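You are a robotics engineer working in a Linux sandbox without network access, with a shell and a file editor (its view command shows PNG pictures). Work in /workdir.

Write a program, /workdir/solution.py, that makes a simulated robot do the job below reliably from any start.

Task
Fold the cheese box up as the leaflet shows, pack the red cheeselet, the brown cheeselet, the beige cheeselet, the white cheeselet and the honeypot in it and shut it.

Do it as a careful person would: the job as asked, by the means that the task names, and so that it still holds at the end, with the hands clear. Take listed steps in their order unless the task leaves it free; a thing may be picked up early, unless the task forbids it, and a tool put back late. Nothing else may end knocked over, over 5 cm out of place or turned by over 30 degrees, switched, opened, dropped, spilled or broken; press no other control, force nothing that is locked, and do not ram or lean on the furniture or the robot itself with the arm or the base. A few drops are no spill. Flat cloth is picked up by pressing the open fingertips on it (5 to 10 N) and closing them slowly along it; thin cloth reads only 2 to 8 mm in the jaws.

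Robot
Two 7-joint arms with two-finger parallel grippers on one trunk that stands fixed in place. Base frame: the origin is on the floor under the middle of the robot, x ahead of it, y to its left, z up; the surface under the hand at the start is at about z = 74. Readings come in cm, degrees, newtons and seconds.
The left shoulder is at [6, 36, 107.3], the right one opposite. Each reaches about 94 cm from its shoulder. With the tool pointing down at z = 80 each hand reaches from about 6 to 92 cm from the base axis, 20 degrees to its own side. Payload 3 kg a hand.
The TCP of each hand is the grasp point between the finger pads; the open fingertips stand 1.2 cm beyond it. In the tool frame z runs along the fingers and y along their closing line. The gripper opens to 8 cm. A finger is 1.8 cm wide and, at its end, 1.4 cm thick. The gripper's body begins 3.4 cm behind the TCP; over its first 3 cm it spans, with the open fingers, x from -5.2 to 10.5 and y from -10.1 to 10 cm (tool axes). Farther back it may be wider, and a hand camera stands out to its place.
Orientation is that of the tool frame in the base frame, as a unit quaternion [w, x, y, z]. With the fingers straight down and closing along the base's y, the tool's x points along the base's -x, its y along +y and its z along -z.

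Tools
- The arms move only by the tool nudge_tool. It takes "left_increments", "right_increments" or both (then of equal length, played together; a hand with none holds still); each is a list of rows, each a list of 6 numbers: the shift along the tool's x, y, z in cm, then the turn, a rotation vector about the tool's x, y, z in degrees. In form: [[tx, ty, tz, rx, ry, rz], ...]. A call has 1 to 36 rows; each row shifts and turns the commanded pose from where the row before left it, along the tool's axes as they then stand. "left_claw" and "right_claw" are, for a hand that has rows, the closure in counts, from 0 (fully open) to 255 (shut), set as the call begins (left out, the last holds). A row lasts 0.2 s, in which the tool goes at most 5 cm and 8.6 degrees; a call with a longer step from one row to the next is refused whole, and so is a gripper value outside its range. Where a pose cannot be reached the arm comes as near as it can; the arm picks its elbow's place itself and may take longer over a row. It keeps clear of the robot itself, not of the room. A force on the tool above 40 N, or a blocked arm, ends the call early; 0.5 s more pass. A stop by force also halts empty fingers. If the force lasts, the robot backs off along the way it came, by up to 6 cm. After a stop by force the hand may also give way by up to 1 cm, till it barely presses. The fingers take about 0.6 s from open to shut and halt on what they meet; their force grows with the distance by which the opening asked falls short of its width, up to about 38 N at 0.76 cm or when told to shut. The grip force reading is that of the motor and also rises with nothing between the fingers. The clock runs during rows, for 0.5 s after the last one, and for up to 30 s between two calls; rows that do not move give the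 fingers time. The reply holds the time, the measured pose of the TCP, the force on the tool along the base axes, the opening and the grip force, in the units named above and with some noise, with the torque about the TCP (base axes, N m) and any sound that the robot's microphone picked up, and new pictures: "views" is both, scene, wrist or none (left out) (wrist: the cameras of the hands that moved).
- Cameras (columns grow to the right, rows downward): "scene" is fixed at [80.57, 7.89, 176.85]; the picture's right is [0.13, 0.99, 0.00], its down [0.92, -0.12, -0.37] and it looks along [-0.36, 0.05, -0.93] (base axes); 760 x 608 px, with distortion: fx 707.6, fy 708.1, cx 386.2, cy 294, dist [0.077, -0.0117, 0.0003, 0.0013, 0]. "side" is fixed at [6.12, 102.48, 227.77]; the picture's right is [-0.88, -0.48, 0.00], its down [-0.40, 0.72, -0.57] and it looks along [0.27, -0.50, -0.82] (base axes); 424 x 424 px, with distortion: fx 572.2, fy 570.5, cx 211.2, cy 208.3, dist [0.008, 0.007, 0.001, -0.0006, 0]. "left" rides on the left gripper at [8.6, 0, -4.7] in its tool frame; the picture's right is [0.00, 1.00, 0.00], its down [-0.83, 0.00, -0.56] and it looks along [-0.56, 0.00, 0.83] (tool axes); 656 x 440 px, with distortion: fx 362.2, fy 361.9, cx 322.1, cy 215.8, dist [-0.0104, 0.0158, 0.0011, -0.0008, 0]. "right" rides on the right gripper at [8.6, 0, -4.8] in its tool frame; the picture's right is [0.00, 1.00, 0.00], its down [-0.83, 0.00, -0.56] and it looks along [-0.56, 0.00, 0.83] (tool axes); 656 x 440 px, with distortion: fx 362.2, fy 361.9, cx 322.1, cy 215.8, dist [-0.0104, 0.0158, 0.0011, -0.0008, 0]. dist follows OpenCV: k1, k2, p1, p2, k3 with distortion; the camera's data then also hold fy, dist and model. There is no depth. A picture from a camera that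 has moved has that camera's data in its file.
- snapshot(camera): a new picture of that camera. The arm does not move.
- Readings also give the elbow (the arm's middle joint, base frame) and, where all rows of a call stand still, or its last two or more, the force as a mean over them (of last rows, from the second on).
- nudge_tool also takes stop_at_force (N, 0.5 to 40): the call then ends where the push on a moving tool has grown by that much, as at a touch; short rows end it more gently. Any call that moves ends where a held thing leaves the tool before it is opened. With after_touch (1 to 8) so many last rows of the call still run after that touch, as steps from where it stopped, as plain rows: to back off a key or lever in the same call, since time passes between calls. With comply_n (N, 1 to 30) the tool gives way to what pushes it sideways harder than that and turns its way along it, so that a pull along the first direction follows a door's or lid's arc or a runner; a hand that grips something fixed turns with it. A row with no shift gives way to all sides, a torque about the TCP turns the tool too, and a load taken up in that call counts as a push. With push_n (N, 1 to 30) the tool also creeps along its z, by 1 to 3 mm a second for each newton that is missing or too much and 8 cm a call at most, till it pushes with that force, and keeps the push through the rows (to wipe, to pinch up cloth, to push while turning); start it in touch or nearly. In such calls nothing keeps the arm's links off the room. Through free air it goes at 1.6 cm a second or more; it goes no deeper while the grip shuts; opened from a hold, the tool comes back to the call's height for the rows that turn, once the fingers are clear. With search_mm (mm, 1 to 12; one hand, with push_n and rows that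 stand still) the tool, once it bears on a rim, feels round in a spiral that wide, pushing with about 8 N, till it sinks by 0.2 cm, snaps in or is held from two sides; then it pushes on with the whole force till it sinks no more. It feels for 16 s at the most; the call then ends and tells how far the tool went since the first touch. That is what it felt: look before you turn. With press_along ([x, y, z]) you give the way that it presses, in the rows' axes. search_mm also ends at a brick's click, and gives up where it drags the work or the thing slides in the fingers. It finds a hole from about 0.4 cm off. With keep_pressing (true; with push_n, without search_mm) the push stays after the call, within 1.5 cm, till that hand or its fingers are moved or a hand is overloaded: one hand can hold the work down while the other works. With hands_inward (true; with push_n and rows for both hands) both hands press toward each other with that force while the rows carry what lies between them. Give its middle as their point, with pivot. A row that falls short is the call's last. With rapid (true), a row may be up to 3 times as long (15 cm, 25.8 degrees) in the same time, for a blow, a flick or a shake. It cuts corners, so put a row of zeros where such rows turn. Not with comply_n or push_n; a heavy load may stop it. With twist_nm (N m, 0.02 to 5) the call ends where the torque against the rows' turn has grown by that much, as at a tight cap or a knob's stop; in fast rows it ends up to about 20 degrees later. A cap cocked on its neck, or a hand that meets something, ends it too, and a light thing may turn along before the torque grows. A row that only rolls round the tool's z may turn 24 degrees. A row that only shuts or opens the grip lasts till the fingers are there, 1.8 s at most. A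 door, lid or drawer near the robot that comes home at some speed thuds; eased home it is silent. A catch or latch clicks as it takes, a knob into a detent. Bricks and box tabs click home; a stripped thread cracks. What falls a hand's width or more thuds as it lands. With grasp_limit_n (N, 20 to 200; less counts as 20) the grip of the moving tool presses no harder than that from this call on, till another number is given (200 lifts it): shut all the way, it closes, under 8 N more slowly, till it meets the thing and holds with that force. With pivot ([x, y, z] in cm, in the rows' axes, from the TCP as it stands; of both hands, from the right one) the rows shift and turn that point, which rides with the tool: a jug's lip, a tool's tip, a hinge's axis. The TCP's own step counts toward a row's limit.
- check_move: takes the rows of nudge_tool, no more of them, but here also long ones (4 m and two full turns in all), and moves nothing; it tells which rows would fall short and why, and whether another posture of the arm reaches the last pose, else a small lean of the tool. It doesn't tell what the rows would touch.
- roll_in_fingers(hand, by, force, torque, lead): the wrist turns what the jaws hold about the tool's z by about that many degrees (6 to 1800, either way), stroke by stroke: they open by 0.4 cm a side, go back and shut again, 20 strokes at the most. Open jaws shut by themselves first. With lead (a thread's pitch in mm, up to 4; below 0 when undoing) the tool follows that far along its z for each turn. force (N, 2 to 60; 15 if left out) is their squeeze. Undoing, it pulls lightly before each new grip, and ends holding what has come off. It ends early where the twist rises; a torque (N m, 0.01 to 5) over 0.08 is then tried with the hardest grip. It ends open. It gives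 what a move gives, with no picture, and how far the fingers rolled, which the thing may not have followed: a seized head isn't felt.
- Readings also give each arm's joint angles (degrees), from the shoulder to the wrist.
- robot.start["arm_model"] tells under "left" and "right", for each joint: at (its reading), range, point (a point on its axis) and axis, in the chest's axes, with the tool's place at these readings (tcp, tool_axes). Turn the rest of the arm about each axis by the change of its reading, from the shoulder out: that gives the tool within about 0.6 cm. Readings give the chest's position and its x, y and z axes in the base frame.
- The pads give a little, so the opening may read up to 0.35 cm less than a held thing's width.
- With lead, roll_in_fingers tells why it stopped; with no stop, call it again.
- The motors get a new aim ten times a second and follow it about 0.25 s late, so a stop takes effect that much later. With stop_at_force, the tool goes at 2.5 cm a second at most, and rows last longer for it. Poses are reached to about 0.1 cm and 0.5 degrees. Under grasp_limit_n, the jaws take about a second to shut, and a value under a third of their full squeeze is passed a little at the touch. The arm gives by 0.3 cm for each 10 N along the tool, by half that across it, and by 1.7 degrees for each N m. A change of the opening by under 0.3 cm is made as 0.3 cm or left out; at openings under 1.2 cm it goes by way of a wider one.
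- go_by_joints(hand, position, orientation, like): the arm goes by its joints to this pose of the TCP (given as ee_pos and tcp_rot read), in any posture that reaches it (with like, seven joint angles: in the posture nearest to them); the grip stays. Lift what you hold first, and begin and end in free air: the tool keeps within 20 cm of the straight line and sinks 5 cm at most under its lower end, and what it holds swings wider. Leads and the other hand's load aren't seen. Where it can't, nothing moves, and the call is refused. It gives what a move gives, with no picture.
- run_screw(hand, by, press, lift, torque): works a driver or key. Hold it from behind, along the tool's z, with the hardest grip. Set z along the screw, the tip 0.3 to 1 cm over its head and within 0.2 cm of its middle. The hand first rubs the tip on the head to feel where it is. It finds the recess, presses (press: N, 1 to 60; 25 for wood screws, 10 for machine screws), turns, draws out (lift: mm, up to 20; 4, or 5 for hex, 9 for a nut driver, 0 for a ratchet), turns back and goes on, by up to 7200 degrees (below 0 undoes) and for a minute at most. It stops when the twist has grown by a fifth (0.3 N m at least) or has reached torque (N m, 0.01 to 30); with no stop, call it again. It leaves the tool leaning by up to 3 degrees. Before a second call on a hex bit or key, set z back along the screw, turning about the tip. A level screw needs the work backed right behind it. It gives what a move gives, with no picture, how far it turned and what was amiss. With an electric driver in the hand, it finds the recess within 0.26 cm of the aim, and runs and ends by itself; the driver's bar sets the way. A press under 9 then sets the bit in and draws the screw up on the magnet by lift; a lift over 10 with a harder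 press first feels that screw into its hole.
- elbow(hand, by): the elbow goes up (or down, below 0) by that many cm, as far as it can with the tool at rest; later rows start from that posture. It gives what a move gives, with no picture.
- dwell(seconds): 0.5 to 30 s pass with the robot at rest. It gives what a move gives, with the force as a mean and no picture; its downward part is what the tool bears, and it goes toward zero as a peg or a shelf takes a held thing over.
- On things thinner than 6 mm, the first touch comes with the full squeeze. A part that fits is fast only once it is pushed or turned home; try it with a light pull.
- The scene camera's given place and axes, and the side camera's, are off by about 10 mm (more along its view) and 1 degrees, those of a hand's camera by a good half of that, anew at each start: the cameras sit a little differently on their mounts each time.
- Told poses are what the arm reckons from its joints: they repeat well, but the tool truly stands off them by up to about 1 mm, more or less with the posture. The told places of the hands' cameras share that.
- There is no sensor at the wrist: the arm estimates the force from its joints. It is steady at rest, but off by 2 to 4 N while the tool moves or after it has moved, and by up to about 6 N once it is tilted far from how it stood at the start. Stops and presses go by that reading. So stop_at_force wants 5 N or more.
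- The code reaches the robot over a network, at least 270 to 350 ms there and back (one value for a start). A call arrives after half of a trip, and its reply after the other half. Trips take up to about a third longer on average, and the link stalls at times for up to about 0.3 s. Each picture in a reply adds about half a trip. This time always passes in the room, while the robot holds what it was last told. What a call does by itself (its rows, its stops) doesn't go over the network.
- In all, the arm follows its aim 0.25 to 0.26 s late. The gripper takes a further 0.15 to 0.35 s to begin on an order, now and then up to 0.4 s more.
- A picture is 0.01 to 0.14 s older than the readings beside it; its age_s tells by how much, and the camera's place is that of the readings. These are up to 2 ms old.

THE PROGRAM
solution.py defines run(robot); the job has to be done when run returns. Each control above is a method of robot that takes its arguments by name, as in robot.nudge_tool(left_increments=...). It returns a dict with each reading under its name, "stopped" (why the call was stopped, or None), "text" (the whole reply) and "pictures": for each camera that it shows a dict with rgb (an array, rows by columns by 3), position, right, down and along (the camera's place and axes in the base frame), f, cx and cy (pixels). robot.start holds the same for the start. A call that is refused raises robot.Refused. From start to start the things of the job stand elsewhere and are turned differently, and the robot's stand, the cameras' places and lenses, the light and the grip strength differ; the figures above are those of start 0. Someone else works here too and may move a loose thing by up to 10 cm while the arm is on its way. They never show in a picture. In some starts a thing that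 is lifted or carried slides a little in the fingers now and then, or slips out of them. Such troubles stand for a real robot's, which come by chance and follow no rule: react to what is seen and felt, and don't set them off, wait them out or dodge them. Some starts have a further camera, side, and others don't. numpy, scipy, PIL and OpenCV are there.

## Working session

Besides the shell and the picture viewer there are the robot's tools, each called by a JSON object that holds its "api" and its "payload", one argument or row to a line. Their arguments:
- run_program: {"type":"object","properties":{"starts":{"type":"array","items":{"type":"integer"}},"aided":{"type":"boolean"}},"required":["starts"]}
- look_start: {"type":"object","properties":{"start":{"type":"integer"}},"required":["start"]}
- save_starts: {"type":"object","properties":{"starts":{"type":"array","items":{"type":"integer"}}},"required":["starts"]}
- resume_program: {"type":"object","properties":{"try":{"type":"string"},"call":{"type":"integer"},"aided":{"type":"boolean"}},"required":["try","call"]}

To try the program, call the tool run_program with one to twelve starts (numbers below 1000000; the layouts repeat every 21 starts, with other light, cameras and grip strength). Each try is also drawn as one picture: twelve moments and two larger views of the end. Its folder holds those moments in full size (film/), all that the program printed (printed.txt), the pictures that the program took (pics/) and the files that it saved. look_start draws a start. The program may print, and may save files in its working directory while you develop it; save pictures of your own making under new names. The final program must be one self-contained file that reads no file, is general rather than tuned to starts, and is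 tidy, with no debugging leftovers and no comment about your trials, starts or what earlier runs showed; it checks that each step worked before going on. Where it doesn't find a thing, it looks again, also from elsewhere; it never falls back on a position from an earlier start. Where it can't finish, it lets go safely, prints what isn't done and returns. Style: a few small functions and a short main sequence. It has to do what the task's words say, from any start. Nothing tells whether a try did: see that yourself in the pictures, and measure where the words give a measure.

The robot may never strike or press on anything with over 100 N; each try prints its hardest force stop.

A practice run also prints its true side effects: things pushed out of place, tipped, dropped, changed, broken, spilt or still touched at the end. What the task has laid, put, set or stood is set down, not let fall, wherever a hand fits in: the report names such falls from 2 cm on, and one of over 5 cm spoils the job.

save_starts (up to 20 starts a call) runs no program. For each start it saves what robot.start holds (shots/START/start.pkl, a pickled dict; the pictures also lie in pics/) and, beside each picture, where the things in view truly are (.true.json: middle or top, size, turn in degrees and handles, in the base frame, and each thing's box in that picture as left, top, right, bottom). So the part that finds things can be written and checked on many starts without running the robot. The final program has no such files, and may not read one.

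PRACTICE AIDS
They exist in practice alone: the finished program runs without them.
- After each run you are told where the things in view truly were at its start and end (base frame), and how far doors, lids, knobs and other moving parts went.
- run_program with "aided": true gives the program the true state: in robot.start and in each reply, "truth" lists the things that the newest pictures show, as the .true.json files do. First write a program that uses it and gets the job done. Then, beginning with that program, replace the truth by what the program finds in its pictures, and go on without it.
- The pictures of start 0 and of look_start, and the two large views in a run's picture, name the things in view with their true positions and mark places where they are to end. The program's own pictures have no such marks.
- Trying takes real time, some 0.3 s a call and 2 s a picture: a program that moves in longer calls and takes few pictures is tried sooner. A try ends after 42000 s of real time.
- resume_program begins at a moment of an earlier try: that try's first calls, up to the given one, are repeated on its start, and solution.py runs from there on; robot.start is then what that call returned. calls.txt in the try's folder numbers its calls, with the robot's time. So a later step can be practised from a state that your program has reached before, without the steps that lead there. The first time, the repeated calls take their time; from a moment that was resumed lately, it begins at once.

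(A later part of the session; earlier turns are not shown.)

```bash
cd /workdir; dev/r 074 150
```

```text
== 074_start0
> set_aside red cheeselet |  #30 t58 [51.2 13.1 36.8] err [-0. 0. -0.2] 
> set_aside white cheeselet |  #48 t89 [51.2 13.1 36.8] err [-0. -0. -0.2] 
> set_aside honeypot
PRINT To push the blank to its place: the fingers missed the honeypot. |  #62 t114 [51.2 13.1 36.8] err [-0. 0. -0.2] 
> set_aside honeypot |  #80 t146 [51.2 13.1 36.8] err [-0. 0. -0.2] 
> push_blank |  #91 t171 [41.4 8.3 18.8] err [-0.1 0.1 -0.2] 
> push_blank |  #101 t192 [44.3 9.3 19.2] err [-0. 0.1 0.2] 
> push_blank |  #111 t213 [41. 8.7 10.9] err [-0. 0.1 -0.1] 
> push_blank |  #121 t235 [40.4 -3.8 0.6] err [-0. 0.1 -0.4] 
> push_blank
#123 t243 L 11 tip [-15.66 7.25 0.02] err [0.02 0.25 0.52] r0.2 F [0.2 0.3 -0.6] g1.01/1 oF [2.1 0.6 0.9] STOP stopped in row 9 (left hand): the force
> start_side -1 |  #154 t332 [46.5 -4.5 -2.6] err [-0. -0. -0.6] s-~20 
> start_side 1
#161 t352 R 8 tip [-15.46 -7.07 0.01] err [-0.15 -0.07 0.51] r0.2 F [2. 1.3 1.5] g0.02/0 oF [-0.3 0.3 1. ] STOP stopped in row 7 (right hand): the for
PRINT To fold the panel ('side', 1): the fingers did not meet the card's edge. |  #175 t376 [47.8 -4. 1.4] err [0. -0.1 -0.6] s+~-0 
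> start_side 1 |  #198 t442 [47.9 -3.8 1. ] err [0. -0. -0.] s+~20 
> raise_side 1 125 0 |  #215 t482 [47.4 -3.8 2.8] err [-0. -0.1 -0.2] s+~62 
> raise_side 1 160 15 |  #233 t539 [47. -3.8 3.7] err [-0.2 -0.1 -0.3] s+~86 e+-=-13 
> raise_side -1 125 0 |  #250 t580 [48.2 -3.9 0.3] err [-0.3 -0.1 0.3] s-~62 
> raise_side -1 160 15 |  #268 t637 [48.6 -4. -0.5] err [-0.1 -0.2 -0.5] s-~86 e--=-15 
> turn_ear -1 1 |  #285 t677 [53.2 -4.1 3.1] err [-0.1 0.1 0.1] LI=0 e-+~75 
> turn_ear 1 1 |  #302 t716 [51.4 -4.5 -0.2] err [0. 0.1 -0.2] e++~75 
> turn_ear 1 -1 |  #319 t754 [51.5 -4.5 -0. ] err [0.1 0.1 -0. ] e+-=76 
> turn_ear -1 -1 |  #336 t791 [51.7 -4.4 0.6] err [0. 0.1 -0.4] e--=77 
> start_front |  #358 t841 [51.7 -4.3 0.7] err [-0. 0.1 -0.3] FR=21 
> roll_front
#386 t910 R 17 tip [0.01 -8.71 5.32] err [0.01 0.09 0.82] r0.3 F [1.4 0.4 4.7] g0.00/27 oF [0.1 0.9 0.2] STOP stopped in row 16 (right hand): the forc
> turn_ear -1 1 165 5 |  #414 t973 [51.7 -4.2 1. ] err [-0.1 0.1 0. ] e-+~97 
> turn_ear 1 1 165 5 |  #432 t1017 [51.7 -4.2 1.1] err [-0.1 0.1 0.1] e++~97 
> start_wing 1 |  #455 t1086 [51.8 -4.2 1.2] err [-0. 0. 0.2] w+=23 
> start_wing -1
#464 t1108 R 34 tip [3.5 -8.78 5.55] err [8.61 0.02 -6.91] r45.4 F [2.4 2.5 2.7] g0.96/38 oF [-2.4 0.8 3.7] STOP stopped in row 9 (left hand): the for
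PRINT To fold the panel ('wing', -1): the right hand fell short (stopped in row 9 (left hand): the force on the tool passed its limit at 40 N (the rea
> start_wing -1 |  #503 t1209 [52. -4. 0.5] err [-0. 0. 0.5] w-=21 
> raise_wing 1 |  #521 t1258 [52.2 -3.9 2.3] err [-0.1 0.1 0.3] w+=88 
> raise_wing -1 |  #539 t1308 [52.1 -3.9 0.8] err [-0. 0.1 -0.2] w-=90 
> raise_back
#543 t1324 L 31 tip [-1.74 8.44 21.91] err [-1.71 -3.58 3.84] r10.9 F [1.9 4.1 6.8] g2.35/38 oF [1.2 3.1 1.1] STOP stopped in row 31 (left hand): the 
PRINT To fold the panel back: the left hand fell short (out of reach). |  #553 t1346 [52. -5.5 0.6] err [-0.1 0.1 -0.4] TO=75 IN=104 BA~-0 LI=8 w-=83 
> raise_back
PRINT To fold the panel back: the left hand fell short (out of reach). |  #567 t1386 [51.7 -5.8 0.4] err [-0.1 0. 0.4] FR=52 TO=52 IN=67 BA~-0 e--=87 
> raise_back
PRINT To fold the panel back: the left hand fell short (stopped in row 4 (left hand): the force on the tool changed by as much as was asked; the comma
PRINT Stopped: could not fold the panel back. Not done: fold the lid, pack the box, shut the box.
END call 578
== 074_start17
> set_aside brown cheeselet |  #30 t59 [66.1 8.6 164.4] err [0. -0.1 0.4] 
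> set_aside white cheeselet |  #48 t87 [66.1 8.6 164.4] err [0. -0.1 0.4] 
> push_blank |  #59 t114 [55.8 7.9 -167.3] err [0. -0.1 -0.3] 
> push_blank |  #69 t136 [52.4 7.3 180. ] err [0.1 -0.1 -0. ] 
> push_blank |  #79 t153 [52.3 3.8 179.1] err [0.1 -0.1 0.1] 
> start_side -1 |  #102 t222 [52. 3.9 179.1] err [0. -0.1 0.1] s-~20 
> start_side 1 |  #125 t288 [52.2 4. 178.8] err [0.1 -0. -0.2] s+~20 
> raise_side 1 125 0 |  #142 t326 [51.7 4.1 177.4] err [0.1 0.1 0.4] s+~62 
> raise_side 1 160 15
PRINT To fold the panel ('side', 1): the right hand fell short (out of reach). |  #161 t366 [46.9 3.4 -175.3] err [0. 0.1 -0.3] s+~62 e+-=-3 e++=-4 
> raise_side 1 160 15 |  #179 t421 [46.9 3.4 -175.5] err [-0. 0.1 -0.5] s+~86 e+-=-18 e++=-18 
> raise_side -1 125 0 |  #196 t459 [47.7 3.5 -172.6] err [-0.3 0.1 0.4] s-~62 
> raise_side -1 160 15 |  #214 t514 [48.3 3.7 -171.9] err [0. 0.2 0.1] s-~86 e--=-13 
> turn_ear -1 1
PRINT To fold the panel ('ear', -1, 1): the left hand fell short (out of reach). |  #233 t556 [50.9 4.9 -177.1] err [0.1 -0.1 -0.1] LI=0 e-+~0 
> turn_ear -1 1 |  #250 t598 [51.8 5. -178.9] err [-0.2 -0.1 0.1] e-+~75 
> turn_ear 1 1 |  #267 t641 [49.5 5.4 -174.7] err [-0. -0.1 0.3] e++~75 
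> turn_ear 1 -1 |  #284 t680 [49.6 5.4 -174.9] err [0.2 -0.1 0.1] e+-=76 
> turn_ear -1 -1 |  #301 t720 [49.6 5.3 -174.9] err [0.1 -0.1 0.1] e--=75 
> start_front
#308 t738 L 8 tip [0.01 -23.13 -0.02] err [0.01 0.05 0.48] r0.1 F [1.1 0.1 1.2] g3.30/0 oF [-0.1 0.6 0.1] STOP stopped in row 7 (left hand): the force
PRINT To fold the panel front: the fingers did not meet the card's edge. |  #322 t766 [49.7 3.4 -174.9] err [0. -0.2 0.1] FR=0 
> start_front |  #344 t817 [49.8 3.3 -174.9] err [0.1 -0.1 0.1] FR=19 
> roll_front
#372 t887 L 17 tip [-0. -8.84 5.25] err [-0.01 -0.05 0.75] r0.4 F [1.3 -0.2 3.5] g0.00/18 oF [-0.5 -0. -0.4] STOP stopped in row 17 (left hand): the f
> turn_ear -1 1 165 5 |  #400 t951 [49.7 3.3 -175. ] err [0. -0.1 0. ] e-+~97 
> turn_ear 1 1 165 5 |  #418 t996 [49.7 3.3 -175. ] err [0. -0.1 0. ] e++~97 
> start_wing 1 |  #441 t1065 [49.8 3.2 -174.6] err [0.1 -0.1 0.4] w+=22 
> start_wing -1 |  #464 t1136 [49.4 3.1 -174.9] err [0. -0.1 0.1] w-=19 
> raise_wing 1
#475 t1171 L 6 tip [0.03 13.16 9.87] err [0.03 0.01 -14.13] r0.0 F [1.9 -0.4 -0.1] g7.97/0 oF [-0.5 -0. 0.7] ['left hand out of reach, approached as f
PRINT Stopped: the left hand fell short (out of reach). Not done: fold the lid, pack the box, shut the box.
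#476 t1172 L 6 tip [0.02 13.16 9.86] err [-0.01 -0.01 -5.01] r0.0 F [3. 0.2 -0.2] g7.97/0 oF [-0.5 -0. 0.8] ['left hand out of reach, approached as fa
END call 478
== 074_start19
> set_aside honeypot |  #30 t62 [63.2 23.9 52.7] err [-0.2 -0.1 -0.3] 
> push_blank |  #41 t90 [51.3 14.7 25.5] err [-0.1 -0. -0.5] 
> push_blank |  #52 t116 [54. -2.1 10.7] err [-0.2 -0. -0.3] 
> push_blank |  #62 t135 [55.3 -2.6 2.1] err [-0.2 0.1 0.1] 
> push_blank |  #72 t152 [55.1 -4.2 0.9] err [-0.2 0. -0.1] 
> start_side -1 |  #95 t222 [54.8 -4.4 1.1] err [-0.2 -0.2 0.1] s-~20 
> start_side 1
#102 t242 R 8 tip [-15.22 -6.92 -0.03] err [0.08 0.08 0.47] r0.3 F [-0.4 -0.6 0.9] g1.00/0 oF [-0.6 -0.4 1. ] STOP stopped in row 7 (right hand): the 
PRINT To fold the panel ('side', 1): the fingers did not meet the card's edge. |  #116 t265 [56.3 -3.8 4.2] err [-0.1 -0.2 0.2] s+~-0 
> start_side 1 |  #139 t332 [56.3 -3.7 3.8] err [-0.1 -0.2 -0.2] s+~20 
> raise_side 1 125 0 |  #156 t375 [55.8 -3.7 5.4] err [-0.1 -0.2 -0.6] s+~62 
> raise_side 1 160 15 |  #174 t433 [55.5 -3.7 5.9] err [-0.1 -0.2 -0.1] s+~86 e+-=-12 
> raise_side -1 125 0
fit off 0.4429916885654146 |  #191 t474 [56.5 -3.5 4. ] err [0. 0. 0.] s-~62 
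> raise_side -1 160 15 |  #209 t532 [57.7 -3.9 0.5] err [-0.2 -0.1 0.5] s-~86 
> turn_ear -1 1 |  #226 t572 [59.3 -3.9 3.4] err [-0.3 0.1 0.4] LI=0 e-+~75 
> turn_ear 1 1 |  #243 t612 [56.6 -4.5 -1.6] err [-0.2 0.1 0.4] e++~75 
> turn_ear 1 -1 |  #260 t650 [56.8 -4.6 -1.3] err [-0. 0. 0.7] e+-=75 
> turn_ear -1 -1 |  #277 t688 [56.7 -4.6 -1.5] err [-0.1 0. 0.5] e--=74 
> start_front |  #299 t740 [56.7 -4.3 -1.5] err [-0.1 -0. 0.5] FR=19 
> roll_front
#327 t811 R 17 tip [0. -8.72 5.31] err [-0. 0.08 0.81] r0.2 F [0.3 -2. 2.5] g0.00/32 oF [-0.9 -0.5 1. ] STOP stopped in row 17 (right hand): the force
> turn_ear -1 1 165 5 |  #355 t874 [56.6 -4.4 -1.2] err [-0.2 -0.1 -0.2] e-+~97 
> turn_ear 1 1 165 5 |  #373 t918 [56.6 -4.3 -1.2] err [-0.2 -0. -0.2] e++~97 
> start_wing 1 |  #396 t988 [56.7 -4.3 -1.7] err [-0.2 0. 0.3] w+=23 
> start_wing -1 |  #419 t1059 [56.6 -4.3 -1.4] err [-0.2 -0.1 -0.4] w-=22 
> raise_wing 1 |  #437 t1108 [56.9 -4.2 1.2] err [-0.2 -0. 0.2] w+=84 
> raise_wing -1 |  #455 t1158 [56.8 -4.4 -0.1] err [-0.1 -0.1 -0.1] w-=88 
> raise_back |  #470 t1217 [56.8 -4.6 0.2] err [-0.1 -0.2 0.2] BA~34 
> bend_flap |  #484 t1249 [57. -4.7 0.8] err [-0.1 -0. -0.2] FL=47 
> pack red cheeselet
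> set_aside red cheeselet |  #502 t1284 [57. -4.7 0.8] err [-0.1 0. -0.2] 
> pack red cheeselet |  #523 t1329 [57. -4.5 0.8] err [-0.1 0.2 -0.2] 
> pack brown cheeselet
> set_aside brown cheeselet |  #541 t1362 [57. -4.7 0.8] err [-0.1 -0. -0.2] 
> pack brown cheeselet |  #562 t1407 [56.8 -5.1 0.8] err [-0.2 -0.1 -0.2] 
> pack beige cheeselet
PRINT To pack the beige cheeselet: the beige cheeselet is no longer where it was. |  #572 t1422 [56.8 -5.1 0.8] err [-0.2 -0.1 -0.2] 
> pack beige cheeselet
PRINT To pack the beige cheeselet: the beige cheeselet is no longer where it was. |  #582 t1436 [56.8 -5.1 0.8] err [-0.2 -0.1 -0.2] 
> pack beige cheeselet
PRINT To pack the beige cheeselet: the beige cheeselet is no longer where it was. |  #592 t1451 [56.8 -5.1 0.8] err [-0.2 -0.1 -0.2] 
> pack beige cheeselet
PRINT To pack the beige cheeselet: the beige cheeselet is no longer where it was. |  #602 t1466 [56.8 -5.1 0.8] err [-0.2 -0.1 -0.2] 
> pack beige cheeselet
PRINT To pack the beige cheeselet: the beige cheeselet is no longer where it was. |  #612 t1481 [56.8 -5.1 0.8] err [-0.2 -0.1 -0.2] 
> pack beige cheeselet
PRINT To pack the beige cheeselet: the beige cheeselet is no longer where it was. |  #622 t1496 [56.8 -5.1 0.8] err [-0.2 -0.1 -0.2] 
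PRINT Stopped: could not pack the beige cheeselet. Not done: pack the box, shut the box.
END call 622
```

```bash
cd /workdir
grep -h "its limit" runs/074*/log.txt | grep "^#" | cut -c1-110; echo; dev/l 074_start0 155 163; echo; dev/l 074_start0 269 278; echo;  dev/l 074_start17 143 153 170; echo; dev/l 074_start17 215 225 170
```

```text
#123 t243 L 11 tip [-15.66   7.25   0.02] err [0.02 0.25 0.52] r0.2 F [ 0.2  0.3 -0.6] g1.01/1 q [ 19  26  28 
#161 t352 R 8 tip [-15.46  -7.07   0.01] err [-0.15 -0.07  0.51] r0.2 F [2.  1.3 1.5] g0.02/0 q [ -3  26  33 1
#464 t1108 R 34 tip [ 3.5  -8.78  5.55] err [ 8.61  0.02 -6.91] r45.4 F [2.4 2.5 2.7] g0.96/38 q [-20  37  44 
#543 t1324 L 31 tip [-1.74  8.44 21.91] err [-1.71 -3.58  3.84] r10.9 F [1.9 4.1 6.8] g2.35/38 q [-65  85  78 
#308 t738 L 8 tip [  0.01 -23.13  -0.02] err [0.01 0.05 0.48] r0.1 F [1.1 0.1 1.2] g3.30/0 q [-35  31  34 144 
#102 t242 R 8 tip [-15.22  -6.92  -0.03] err [0.08 0.08 0.47] r0.3 F [-0.4 -0.6  0.9] g1.00/0 q [-21  36  44 1

#155 t337 L 14 [11.73 3.17 1.5] err [-0.17 -0.03 0.] r0.3 F [1.3 0.1 0.3] g7.99/0 oF [2.7 0.9 1.2] 
#156 t340 L 14 [11.69 3.17 0.32] err [-0.21 -0.03 0.82] r0.2 F [0.2 0.5 1.2] g7.99/0 oF [3.7 1.2 2.2] TOUCH12
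#157 t342 L 4 [11.7 3.16 0.29] err [0.01 -0.01 -0.03] r0.2 F [-3.4 3.7 13.7] g7.99/0 oF [3.6 1.3 2.2] 
#158 t344 L 4 [11.7 3.16 0.29] err [0.08 -0.08 -0.03] r0.3 F [-1. 1.2 14.9] g7.99/0 oF [3.6 1.3 2.2] 
#159 t345 L 4 [11.7 3.16 0.29] err [0.1 -0.11 -0.03] r0.3 F [-1.1 1.2 14.8] g7.99/0 oF [3.7 1.2 2.2] 
#160 t350 R 19 [-15.41 -7.03 0.57] err [-0.11 -0.03 -0.03] r0.2 F [2.7 1.1 2.6] g0.00/30 oF [-0.6 0.1 12.5] 
#161 t352 R 8 [-15.46 -7.07 0.01] err [-0.15 -0.07 0.51] r0.2 F [2. 1.3 1.5] g0.02/0 oF [-0.3 0.3 1.] LIMIT7
#162 t353 R 1 [-15.46 -7.07 0.03] err [0. 0. -0.08] r0.1 F [1.9 1.3 1.7] g0.00/0 oF [-0.2 0.8 1.2] 
#163 t356 R 11 [-13.78 -7.05 0.13] err [0.07 0.02 0.02] r0.1 F [2.5 2.7 1.5] g0.00/0 oF [0.3 0.7 1.3] 

#269 t641 L 8 [0.05 28.5 1.4] err [0.05 0. -0.1] r0.4 F [1.1 1.3 0.4] g7.97/0 oF [3.1 1.4 2.6] 
#270 t644 L 14 [0.01 28.47 0.32] err [0.01 -0.03 0.82] r0.4 F [1. 0.2 1.6] g7.97/0 oF [3.6 1.9 2.9] TOUCH11
#271 t646 L 4 [0.02 28.47 0.28] err [0.01 0. -0.04] r0.2 F [-1.4 2.1 12.4] g7.97/0 oF [3.6 2. 2.9] 
#272 t647 L 4 [0.02 28.47 0.28] err [0.04 -0.04 -0.04] r0.2 F [-1. -0.3 12.1] g7.97/0 oF [3.6 1.9 2.8] 
#273 t649 L 4 [0.02 28.47 0.27] err [0.06 -0.04 -0.05] r0.2 F [-1.7 2.3 15.3] g7.97/0 oF [3.5 1.9 2.9] 
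#274 t655 R 24 [-12.74 12.96 1.81] err [-0.06 -0.04 0.01] r0.3 F [0.7 2.1 1.8] g0.00/30 oF [-1.7 1.5 13.3] 
#275 t662 R 31 [-5.27 6.74 3.49] err [0.01 0.01 0.09] r0.4 F [0.3 2.6 2.7] g0.00/29 oF [5. -4.4 11.6] 
#276 t664 R 9 [-6.14 12.27 3.45] err [-0.11 -0.03 0.05] r0.4 F [-0.9 -0.8 2.6] g0.00/30 oF [4. -2.9 13.3] 
#277 t666 L 2 [0.03 28.58 1.2] err [-0. 0.1 -0.57] r0.5 F [0.2 0.5 0.2] g7.97/0 oF [-0.5 -0.6 3.5] 
#278 t668 L 6 [0.02 28.58 23.98] err [-0.01 -0. -0.02] r0.1 F [1.1 0.7 0.3] g7.97/0 oF [0.4 -0.6 4.9] 

#143 t330 L 8 [-0.02 -18.26 1.5] err [-0.02 0.04 0.] r0.2 F [0.3 -0.7 0.5] g7.98/0 oF [-0.6 0.5 -0.7] 
#144 t333 L 14 [-0.05 -18.33 0.29] err [-0.05 -0.03 0.79] r0.2 F [2.5 -0.1 1.2] g7.98/0 oF [-0.6 0.6 -0.8] TOUCH11
#145 t334 L 4 [-0.04 -18.33 0.27] err [0.01 -0. -0.02] r0.2 F [-0.2 -1.5 13.] g7.99/1 oF [-0.6 0.4 -0.8] 
#146 t336 L 4 [-0.04 -18.33 0.27] err [0.01 0.03 -0.02] r0.2 F [-0.1 -1.7 13.2] g7.99/0 oF [-0.5 0.4 -0.7] 
#147 t338 L 4 [-0.04 -18.33 0.27] err [0.01 0.06 -0.02] r0.2 F [-0.8 0.4 15.5] g7.99/0 oF [-0.6 0.5 -0.7] 
#148 t343 R 22 [13.37 -3.02 2.91] err [-0.06 -0.02 0.09] r0.4 F [-0.4 -0.3 -1.8] g0.00/20 oF [-0.3 0.4 13.6] 
#149 t349 R 26 [6.77 -2.91 2.57] err [0.32 0.09 1.] r0.2 F [1.8 7.5 15.8] g0.00/20 oF [0.4 0.5 14.3] 
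#150 t350 L 2 [-0.02 -18.39 1.28] err [0.02 -0.06 -0.49] r0.3 F [-0.2 0. -1.5] g7.98/0 oF [0.7 6.7 14.8] 
#151 t352 L 5 [-0.12 -18.37 6.31] err [-0.07 0.02 0.03] r0.2 F [1.8 -0.1 -2.6] g7.98/0 oF [0.4 5.8 13.8] 
#152 t354 R 1 [6.7 -3.1 2.88] err [-0.07 -0.19 0.31] r0.2 F [0.3 0.5 2.7] g1.48/0 oF [1.7 -0.3 -2.6] 
#153 t356 R 6 [6.5 -2.95 6.6] err [-0.29 -0.04 -0.97] r0.1 F [-0.3 -0.6 -1.2] g1.50/0 oF [2. 0. -2.8] 

#215 t518 R 8 [-0.05 28.47 1.48] err [-0.06 -0.03 -0.02] r0.3 F [-1.4 1.1 0.1] g7.99/0 oF [1. -0.3 -0.2] 
#216 t521 R 14 [-0.03 28.43 0.31] err [-0.03 -0.07 0.81] r0.1 F [-1.3 0.9 1.8] g7.98/0 oF [2.1 -0.5 -1.] TOUCH11
#217 t523 R 4 [-0.02 28.43 0.26] err [0.01 0. -0.05] r0.1 F [-3.9 1.8 12.7] g7.99/1 oF [2. -0.5 -1.1] 
#218 t524 R 4 [-0.02 28.43 0.26] err [0.09 -0.03 -0.05] r0.0 F [-3.3 -0.4 14.9] g7.99/0 oF [2. -0.4 -1.1] 
#219 t526 R 4 [-0.02 28.43 0.26] err [0.15 -0.03 -0.05] r0.0 F [-0.4 0. 14.4] g7.99/0 oF [2.1 -0.4 -1.1] 
#220 t532 L 24 [-12.69 13.01 1.82] err [-0.01 0.01 0.02] r0.4 F [0.9 -0.4 0.5] g0.00/20 oF [-0.7 0.3 14.5] 
#221 t539 L 31 [-5.09 7.46 4.07] err [0.17 0.71 0.67] r1.4 F [7.1 9.7 9.7] g0.00/19 oF [-3.1 -10.3 14.] 
#222 t541 L 1 [-5.06 7.07 4.09] err [0.04 -0.39 0.02] r0.2 F [1. 2.4 0.1] g1.48/0 oF [-3.2 -6.6 14.1] 
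#223 t543 L 5 [-5.31 6.76 8.42] err [-0.14 -0.62 -0.65] r1.2 F [1.3 0.6 0.3] g1.50/0 oF [-3.1 -5.9 13.5] 
#224 t544 R 2 [-0.17 28.53 1.17] err [-0.15 0.1 -0.59] r0.3 F [-0.6 -0.7 -0.9] g7.99/0 oF [-0.2 -0.1 -0.7] 
#225 t546 R 6 [-0.23 28.5 6.2] err [-0.06 -0.05 0.03] r0.1 F [-0.9 0.5 -2.3] g7.99/0 oF [-0. 0.1 -0.7] 
```

```bash
cd /workdir && dev/l 074_start17 465 476 200; echo; dev/l 074_start0 456 468;  echo; grep -E "^#54[0-6] " runs/074_start0/log.txt | sed -E 's/  +/ /g' | cut -c1-420;  grep -E "^#4(5[6-9]|6[0-3]) " runs/074_start19/log.txt | sed -E 's/  +/ /g' | cut -c1-170
```

```text
#465 t1141 L 14 [0.05 13.23 1.51] err [0.05 0.03 0.01] r0.4 F [1.5 -1.4 0.9] g7.97/0 oF [-1.2 1. -0.2] 
#466 t1144 L 14 [0.05 13.25 0.26] err [0.05 0.05 0.76] r0.3 F [0.4 0.9 3.2] g7.95/0 oF [-1.2 1. -0.3] TOUCH11
#467 t1146 L 4 [0.07 13.28 0.23] err [0.02 0.03 -0.03] r0.2 F [0.1 -0.9 14.6] g7.91/0 oF [-1.2 0.9 -0.3] 
#468 t1147 L 4 [0.07 13.28 0.23] err [0.02 0.05 -0.03] r0.3 F [0.3 -0.1 13.1] g7.91/0 oF [-1.1 1. -0.3] 
#469 t1149 L 4 [0.07 13.28 0.23] err [0.01 0.05 -0.03] r0.3 F [0.3 -0.1 13.2] g7.91/0 oF [-1.2 1. -0.2] 
#470 t1153 R 15 [14.22 28.33 0.11] err [0.02 0.03 -0.05] r0.2 F [-0.9 -0.2 0.2] g0.00/20 oF [0.4 -0.1 13.] 
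#471 t1161 R 36 [6.97 28.29 1.37] err [0.11 -0.01 0.36] r0.0 F [-0.4 0.9 10.2] g0.00/19 oF [-2.5 -2.1 14.5] 
#473 t1168 R 12 [11.65 28.25 2.07] err [0.01 -0.05 -0.04] r0.2 F [-0.7 0. 0.7] g0.00/20 oF [-2.8 -1.9 15.] 
#474 t1169 L 2 [-0. 13.14 1.12] err [-0.07 -0.14 -0.61] r0.3 F [0.9 -0. -1.7] g7.97/0 oF [-0.1 0.1 0.1] 
#475 t1171 L 6 [0.03 13.16 9.87] err [0.03 0.01 -14.13] r0.0 F [1.9 -0.4 -0.1] g7.97/0 oF [-0.5 -0. 0.7] ['left hand out of reach, approached as far as the arm can: row 3 (row 3: the arm would meet th
#476 t1172 L 6 [0.02 13.16 9.86] err [-0.01 -0.01 -5.01] r0.0 F [3. 0.2 -0.2] g7.97/0 oF [-0.5 -0. 0.8] ['left hand out of reach, approached as far as the arm can: row 1 (row 1: the arm would meet the

#456 t1090 R 12 [4.37 -8.75 6.55] err [-0.13 0.04 0.05] r0.1 F [2.2 1. 1.6] g3.00/0 oF [1.4 0.6 1.5] 
#457 t1093 R 4 [4.36 -8.75 3.03] err [-0.14 0.04 0.03] r0.1 F [2.7 1.4 1.5] g3.00/0 oF [1.4 0.8 1.4] 
#458 t1094 R 1 [4.37 -8.76 3.] err [-0.13 0.03 0.] r0.1 F [2.7 1.5 1.3] g0.96/38 oF [1.5 0.8 1.4] 
#459 t1098 L 13 [-10.94 23.84 1.4] err [-0.04 0.04 -0.1] r0.4 F [0.6 1.3 0.9] g6.98/0 oF [2.3 2.6 1.6] 
#460 t1101 L 14 [-10.97 23.95 0.38] err [-0.07 0.15 0.88] r0.4 F [-0.5 0.4 0.8] g6.98/0 oF [1.8 1.4 2.1] TOUCH10
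#461 t1103 L 4 [-10.94 23.94 0.34] err [0.03 -0.01 -0.04] r0.2 F [-4.4 0.5 14.8] g6.98/0 oF [2. 1.5 2.3] 
#462 t1104 L 4 [-10.94 23.94 0.34] err [0.12 -0.02 -0.04] r0.2 F [-1.5 0.2 14.2] g6.98/0 oF [2. 1.9 2.3] 
#463 t1106 L 4 [-10.94 23.94 0.34] err [0.15 -0.03 -0.04] r0.0 F [-1.2 0.3 13.9] g6.98/0 oF [1.9 1.5 2.4] 
#464 t1108 R 34 [3.5 -8.78 5.55] err [8.61 0.02 -6.91] r45.4 F [2.4 2.5 2.7] g0.96/38 oF [-2.4 0.8 3.7] LIMIT9
#465 t1110 R 1 [3.74 -8.74 5.38] err [0.01 0.05 -0.03] r0.2 F [0.3 2.4 1.3] g0.96/38 oF [0.1 0.6 1.8] 
#466 t1111 L 2 [-11. 23.95 1.83] err [-0.06 0.01 -0.01] r0.1 F [0.8 0.4 0.6] g6.98/0 oF [1.4 0.3 2.9] 
#467 t1112 L 2 [-10.91 23.96 7.05] err [0.09 0.01 0.04] r0.0 F [1. 0.9 0.6] g6.98/0 oF [0.7 1. 1.6] 
#468 t1115 R 10 [4.49 -8.75 3.07] err [-0.02 0.05 0.07] r0.3 F [1.7 0.9 2.7] g0.96/38 oF [0. 2. 1.4] 

#540 t1313 L 13 tip [-0.29 -8.76 6.42] err [-0.29 0.04 -0.08] r0.3 F [-0.8 0.9 1.9] g2.95/0 q [ 13 49 39 96 -39 49 70] oF [ 1.6 -0. 1.6] 
#541 t1315 L 4 tip [-0.23 -8.73 2.81] err [-0.23 0.07 -0.19] r0.3 F [-0.2 1.4 1.6] g2.95/0 q [ 15 53 36 95 -41 46 70] oF [ 1. -0.5 1.6] 
#542 t1317 L 1 tip [-0.23 -8.72 2.82] err [-0.23 0.08 -0.18] r0.3 F [-0.3 1.5 1.5] g0.96/38 q [ 15 53 36 95 -41 46 70] oF [ 1.1 -0.5 1.6] 
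#543 t1324 L 31 tip [-1.74 8.44 21.91] err [-1.71 -3.58 3.84] r10.9 F [1.9 4.1 6.8] g2.35/38 q [-65 85 78 144 -6 11 -3] oF [1.2 3.1 1.1] STOP stopped in row 31 (left hand): the force on the tool passed its limit at 47 N (the readings are from after the 
#544 t1331 L 28 tip [ -0.29 -10.28 4.33] err [-0.29 -1.39 1.33] r4.5 F [-0.1 0.1 1.6] g0.94/38 q [ 33 44 15 98 -13 36 54] oF [1.7 0.4 0.4] 
#545 t1332 L 1 tip [ -0.26 -10.28 4.42] err [ 0.03 -0.01 0.09] r0.7 F [0.8 0.8 1.1] g2.45/0 q [ 34 45 15 98 -13 37 55] oF [1.7 0.4 0.4] 
#546 t1334 L 5 tip [-0.27 -9.98 9.39] err [ 0.03 -0.1 0.08] r0.7 F [-0.7 0.8 0.1] g2.45/0 q [ 32 39 16 100 -11 40 54] oF [1.8 0.4 0.4] 
#456 t1163 L 13 tip [ 0.16 -8.71 6.34] err [ 0.16 0.09 -0.16] r0.5 F [-1.5 -0.5 0. ] g2.97/0 q [ 14 55 39 85 -40 54 65] oF [-1. -1.8 -0.4] 
#457 t1165 L 4 tip [ 0.15 -8.57 2.83] err [ 0.15 0.23 -0.17] r0.5 F [-1.6 -0.6 0.6] g2.97/0 q [ 15 59 37 84 -41 51 65] oF [-1.1 -2. -0.5] 
#458 t1167 L 1 tip [ 0.15 -8.66 2.86] err [ 0.15 0.13 -0.14] r0.5 F [-1.9 -0.5 0. ] g0.95/43 q [ 15 59 37 84 -41 51 66] oF [-1.1 -2. -0.8] 
#459 t1174 L 31 tip [ 0.04 12.04 18.23] err [ 0.03 0.04 -0.07] r0.3 F [-5. 0.7 2.7] g0.95/43 q [-66 99 75 131 -4 24 -14] oF [ 0. -0.4 0.7] 
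#461 t1202 L 31 tip [ 0.16 -8.83 2.95] err [ 0.16 -0.03 -0.05] r0.5 F [-1.8 0.7 3.2] g0.95/43 q [ 32 52 14 86 -16 45 53] oF [ 1.4 -2. -0.3] 
#462 t1204 L 1 tip [ 0.14 -8.72 2.71] err [ 0.14 0.08 -0.29] r0.4 F [-1.5 -1.3 -0.4] g3.05/0 q [ 32 52 14 86 -16 44 53] oF [ 0.9 -2.1 -0.2] 
#463 t1205 L 2 tip [ 0.13 -8.8 8.62] err [ 0.13 -0. -0.38] r0.5 F [-1.5 0.3 -0.2] g3.05/0 q [ 32 45 15 88 -15 49 52] oF [ 0.9 -0.9 0.3] 
```

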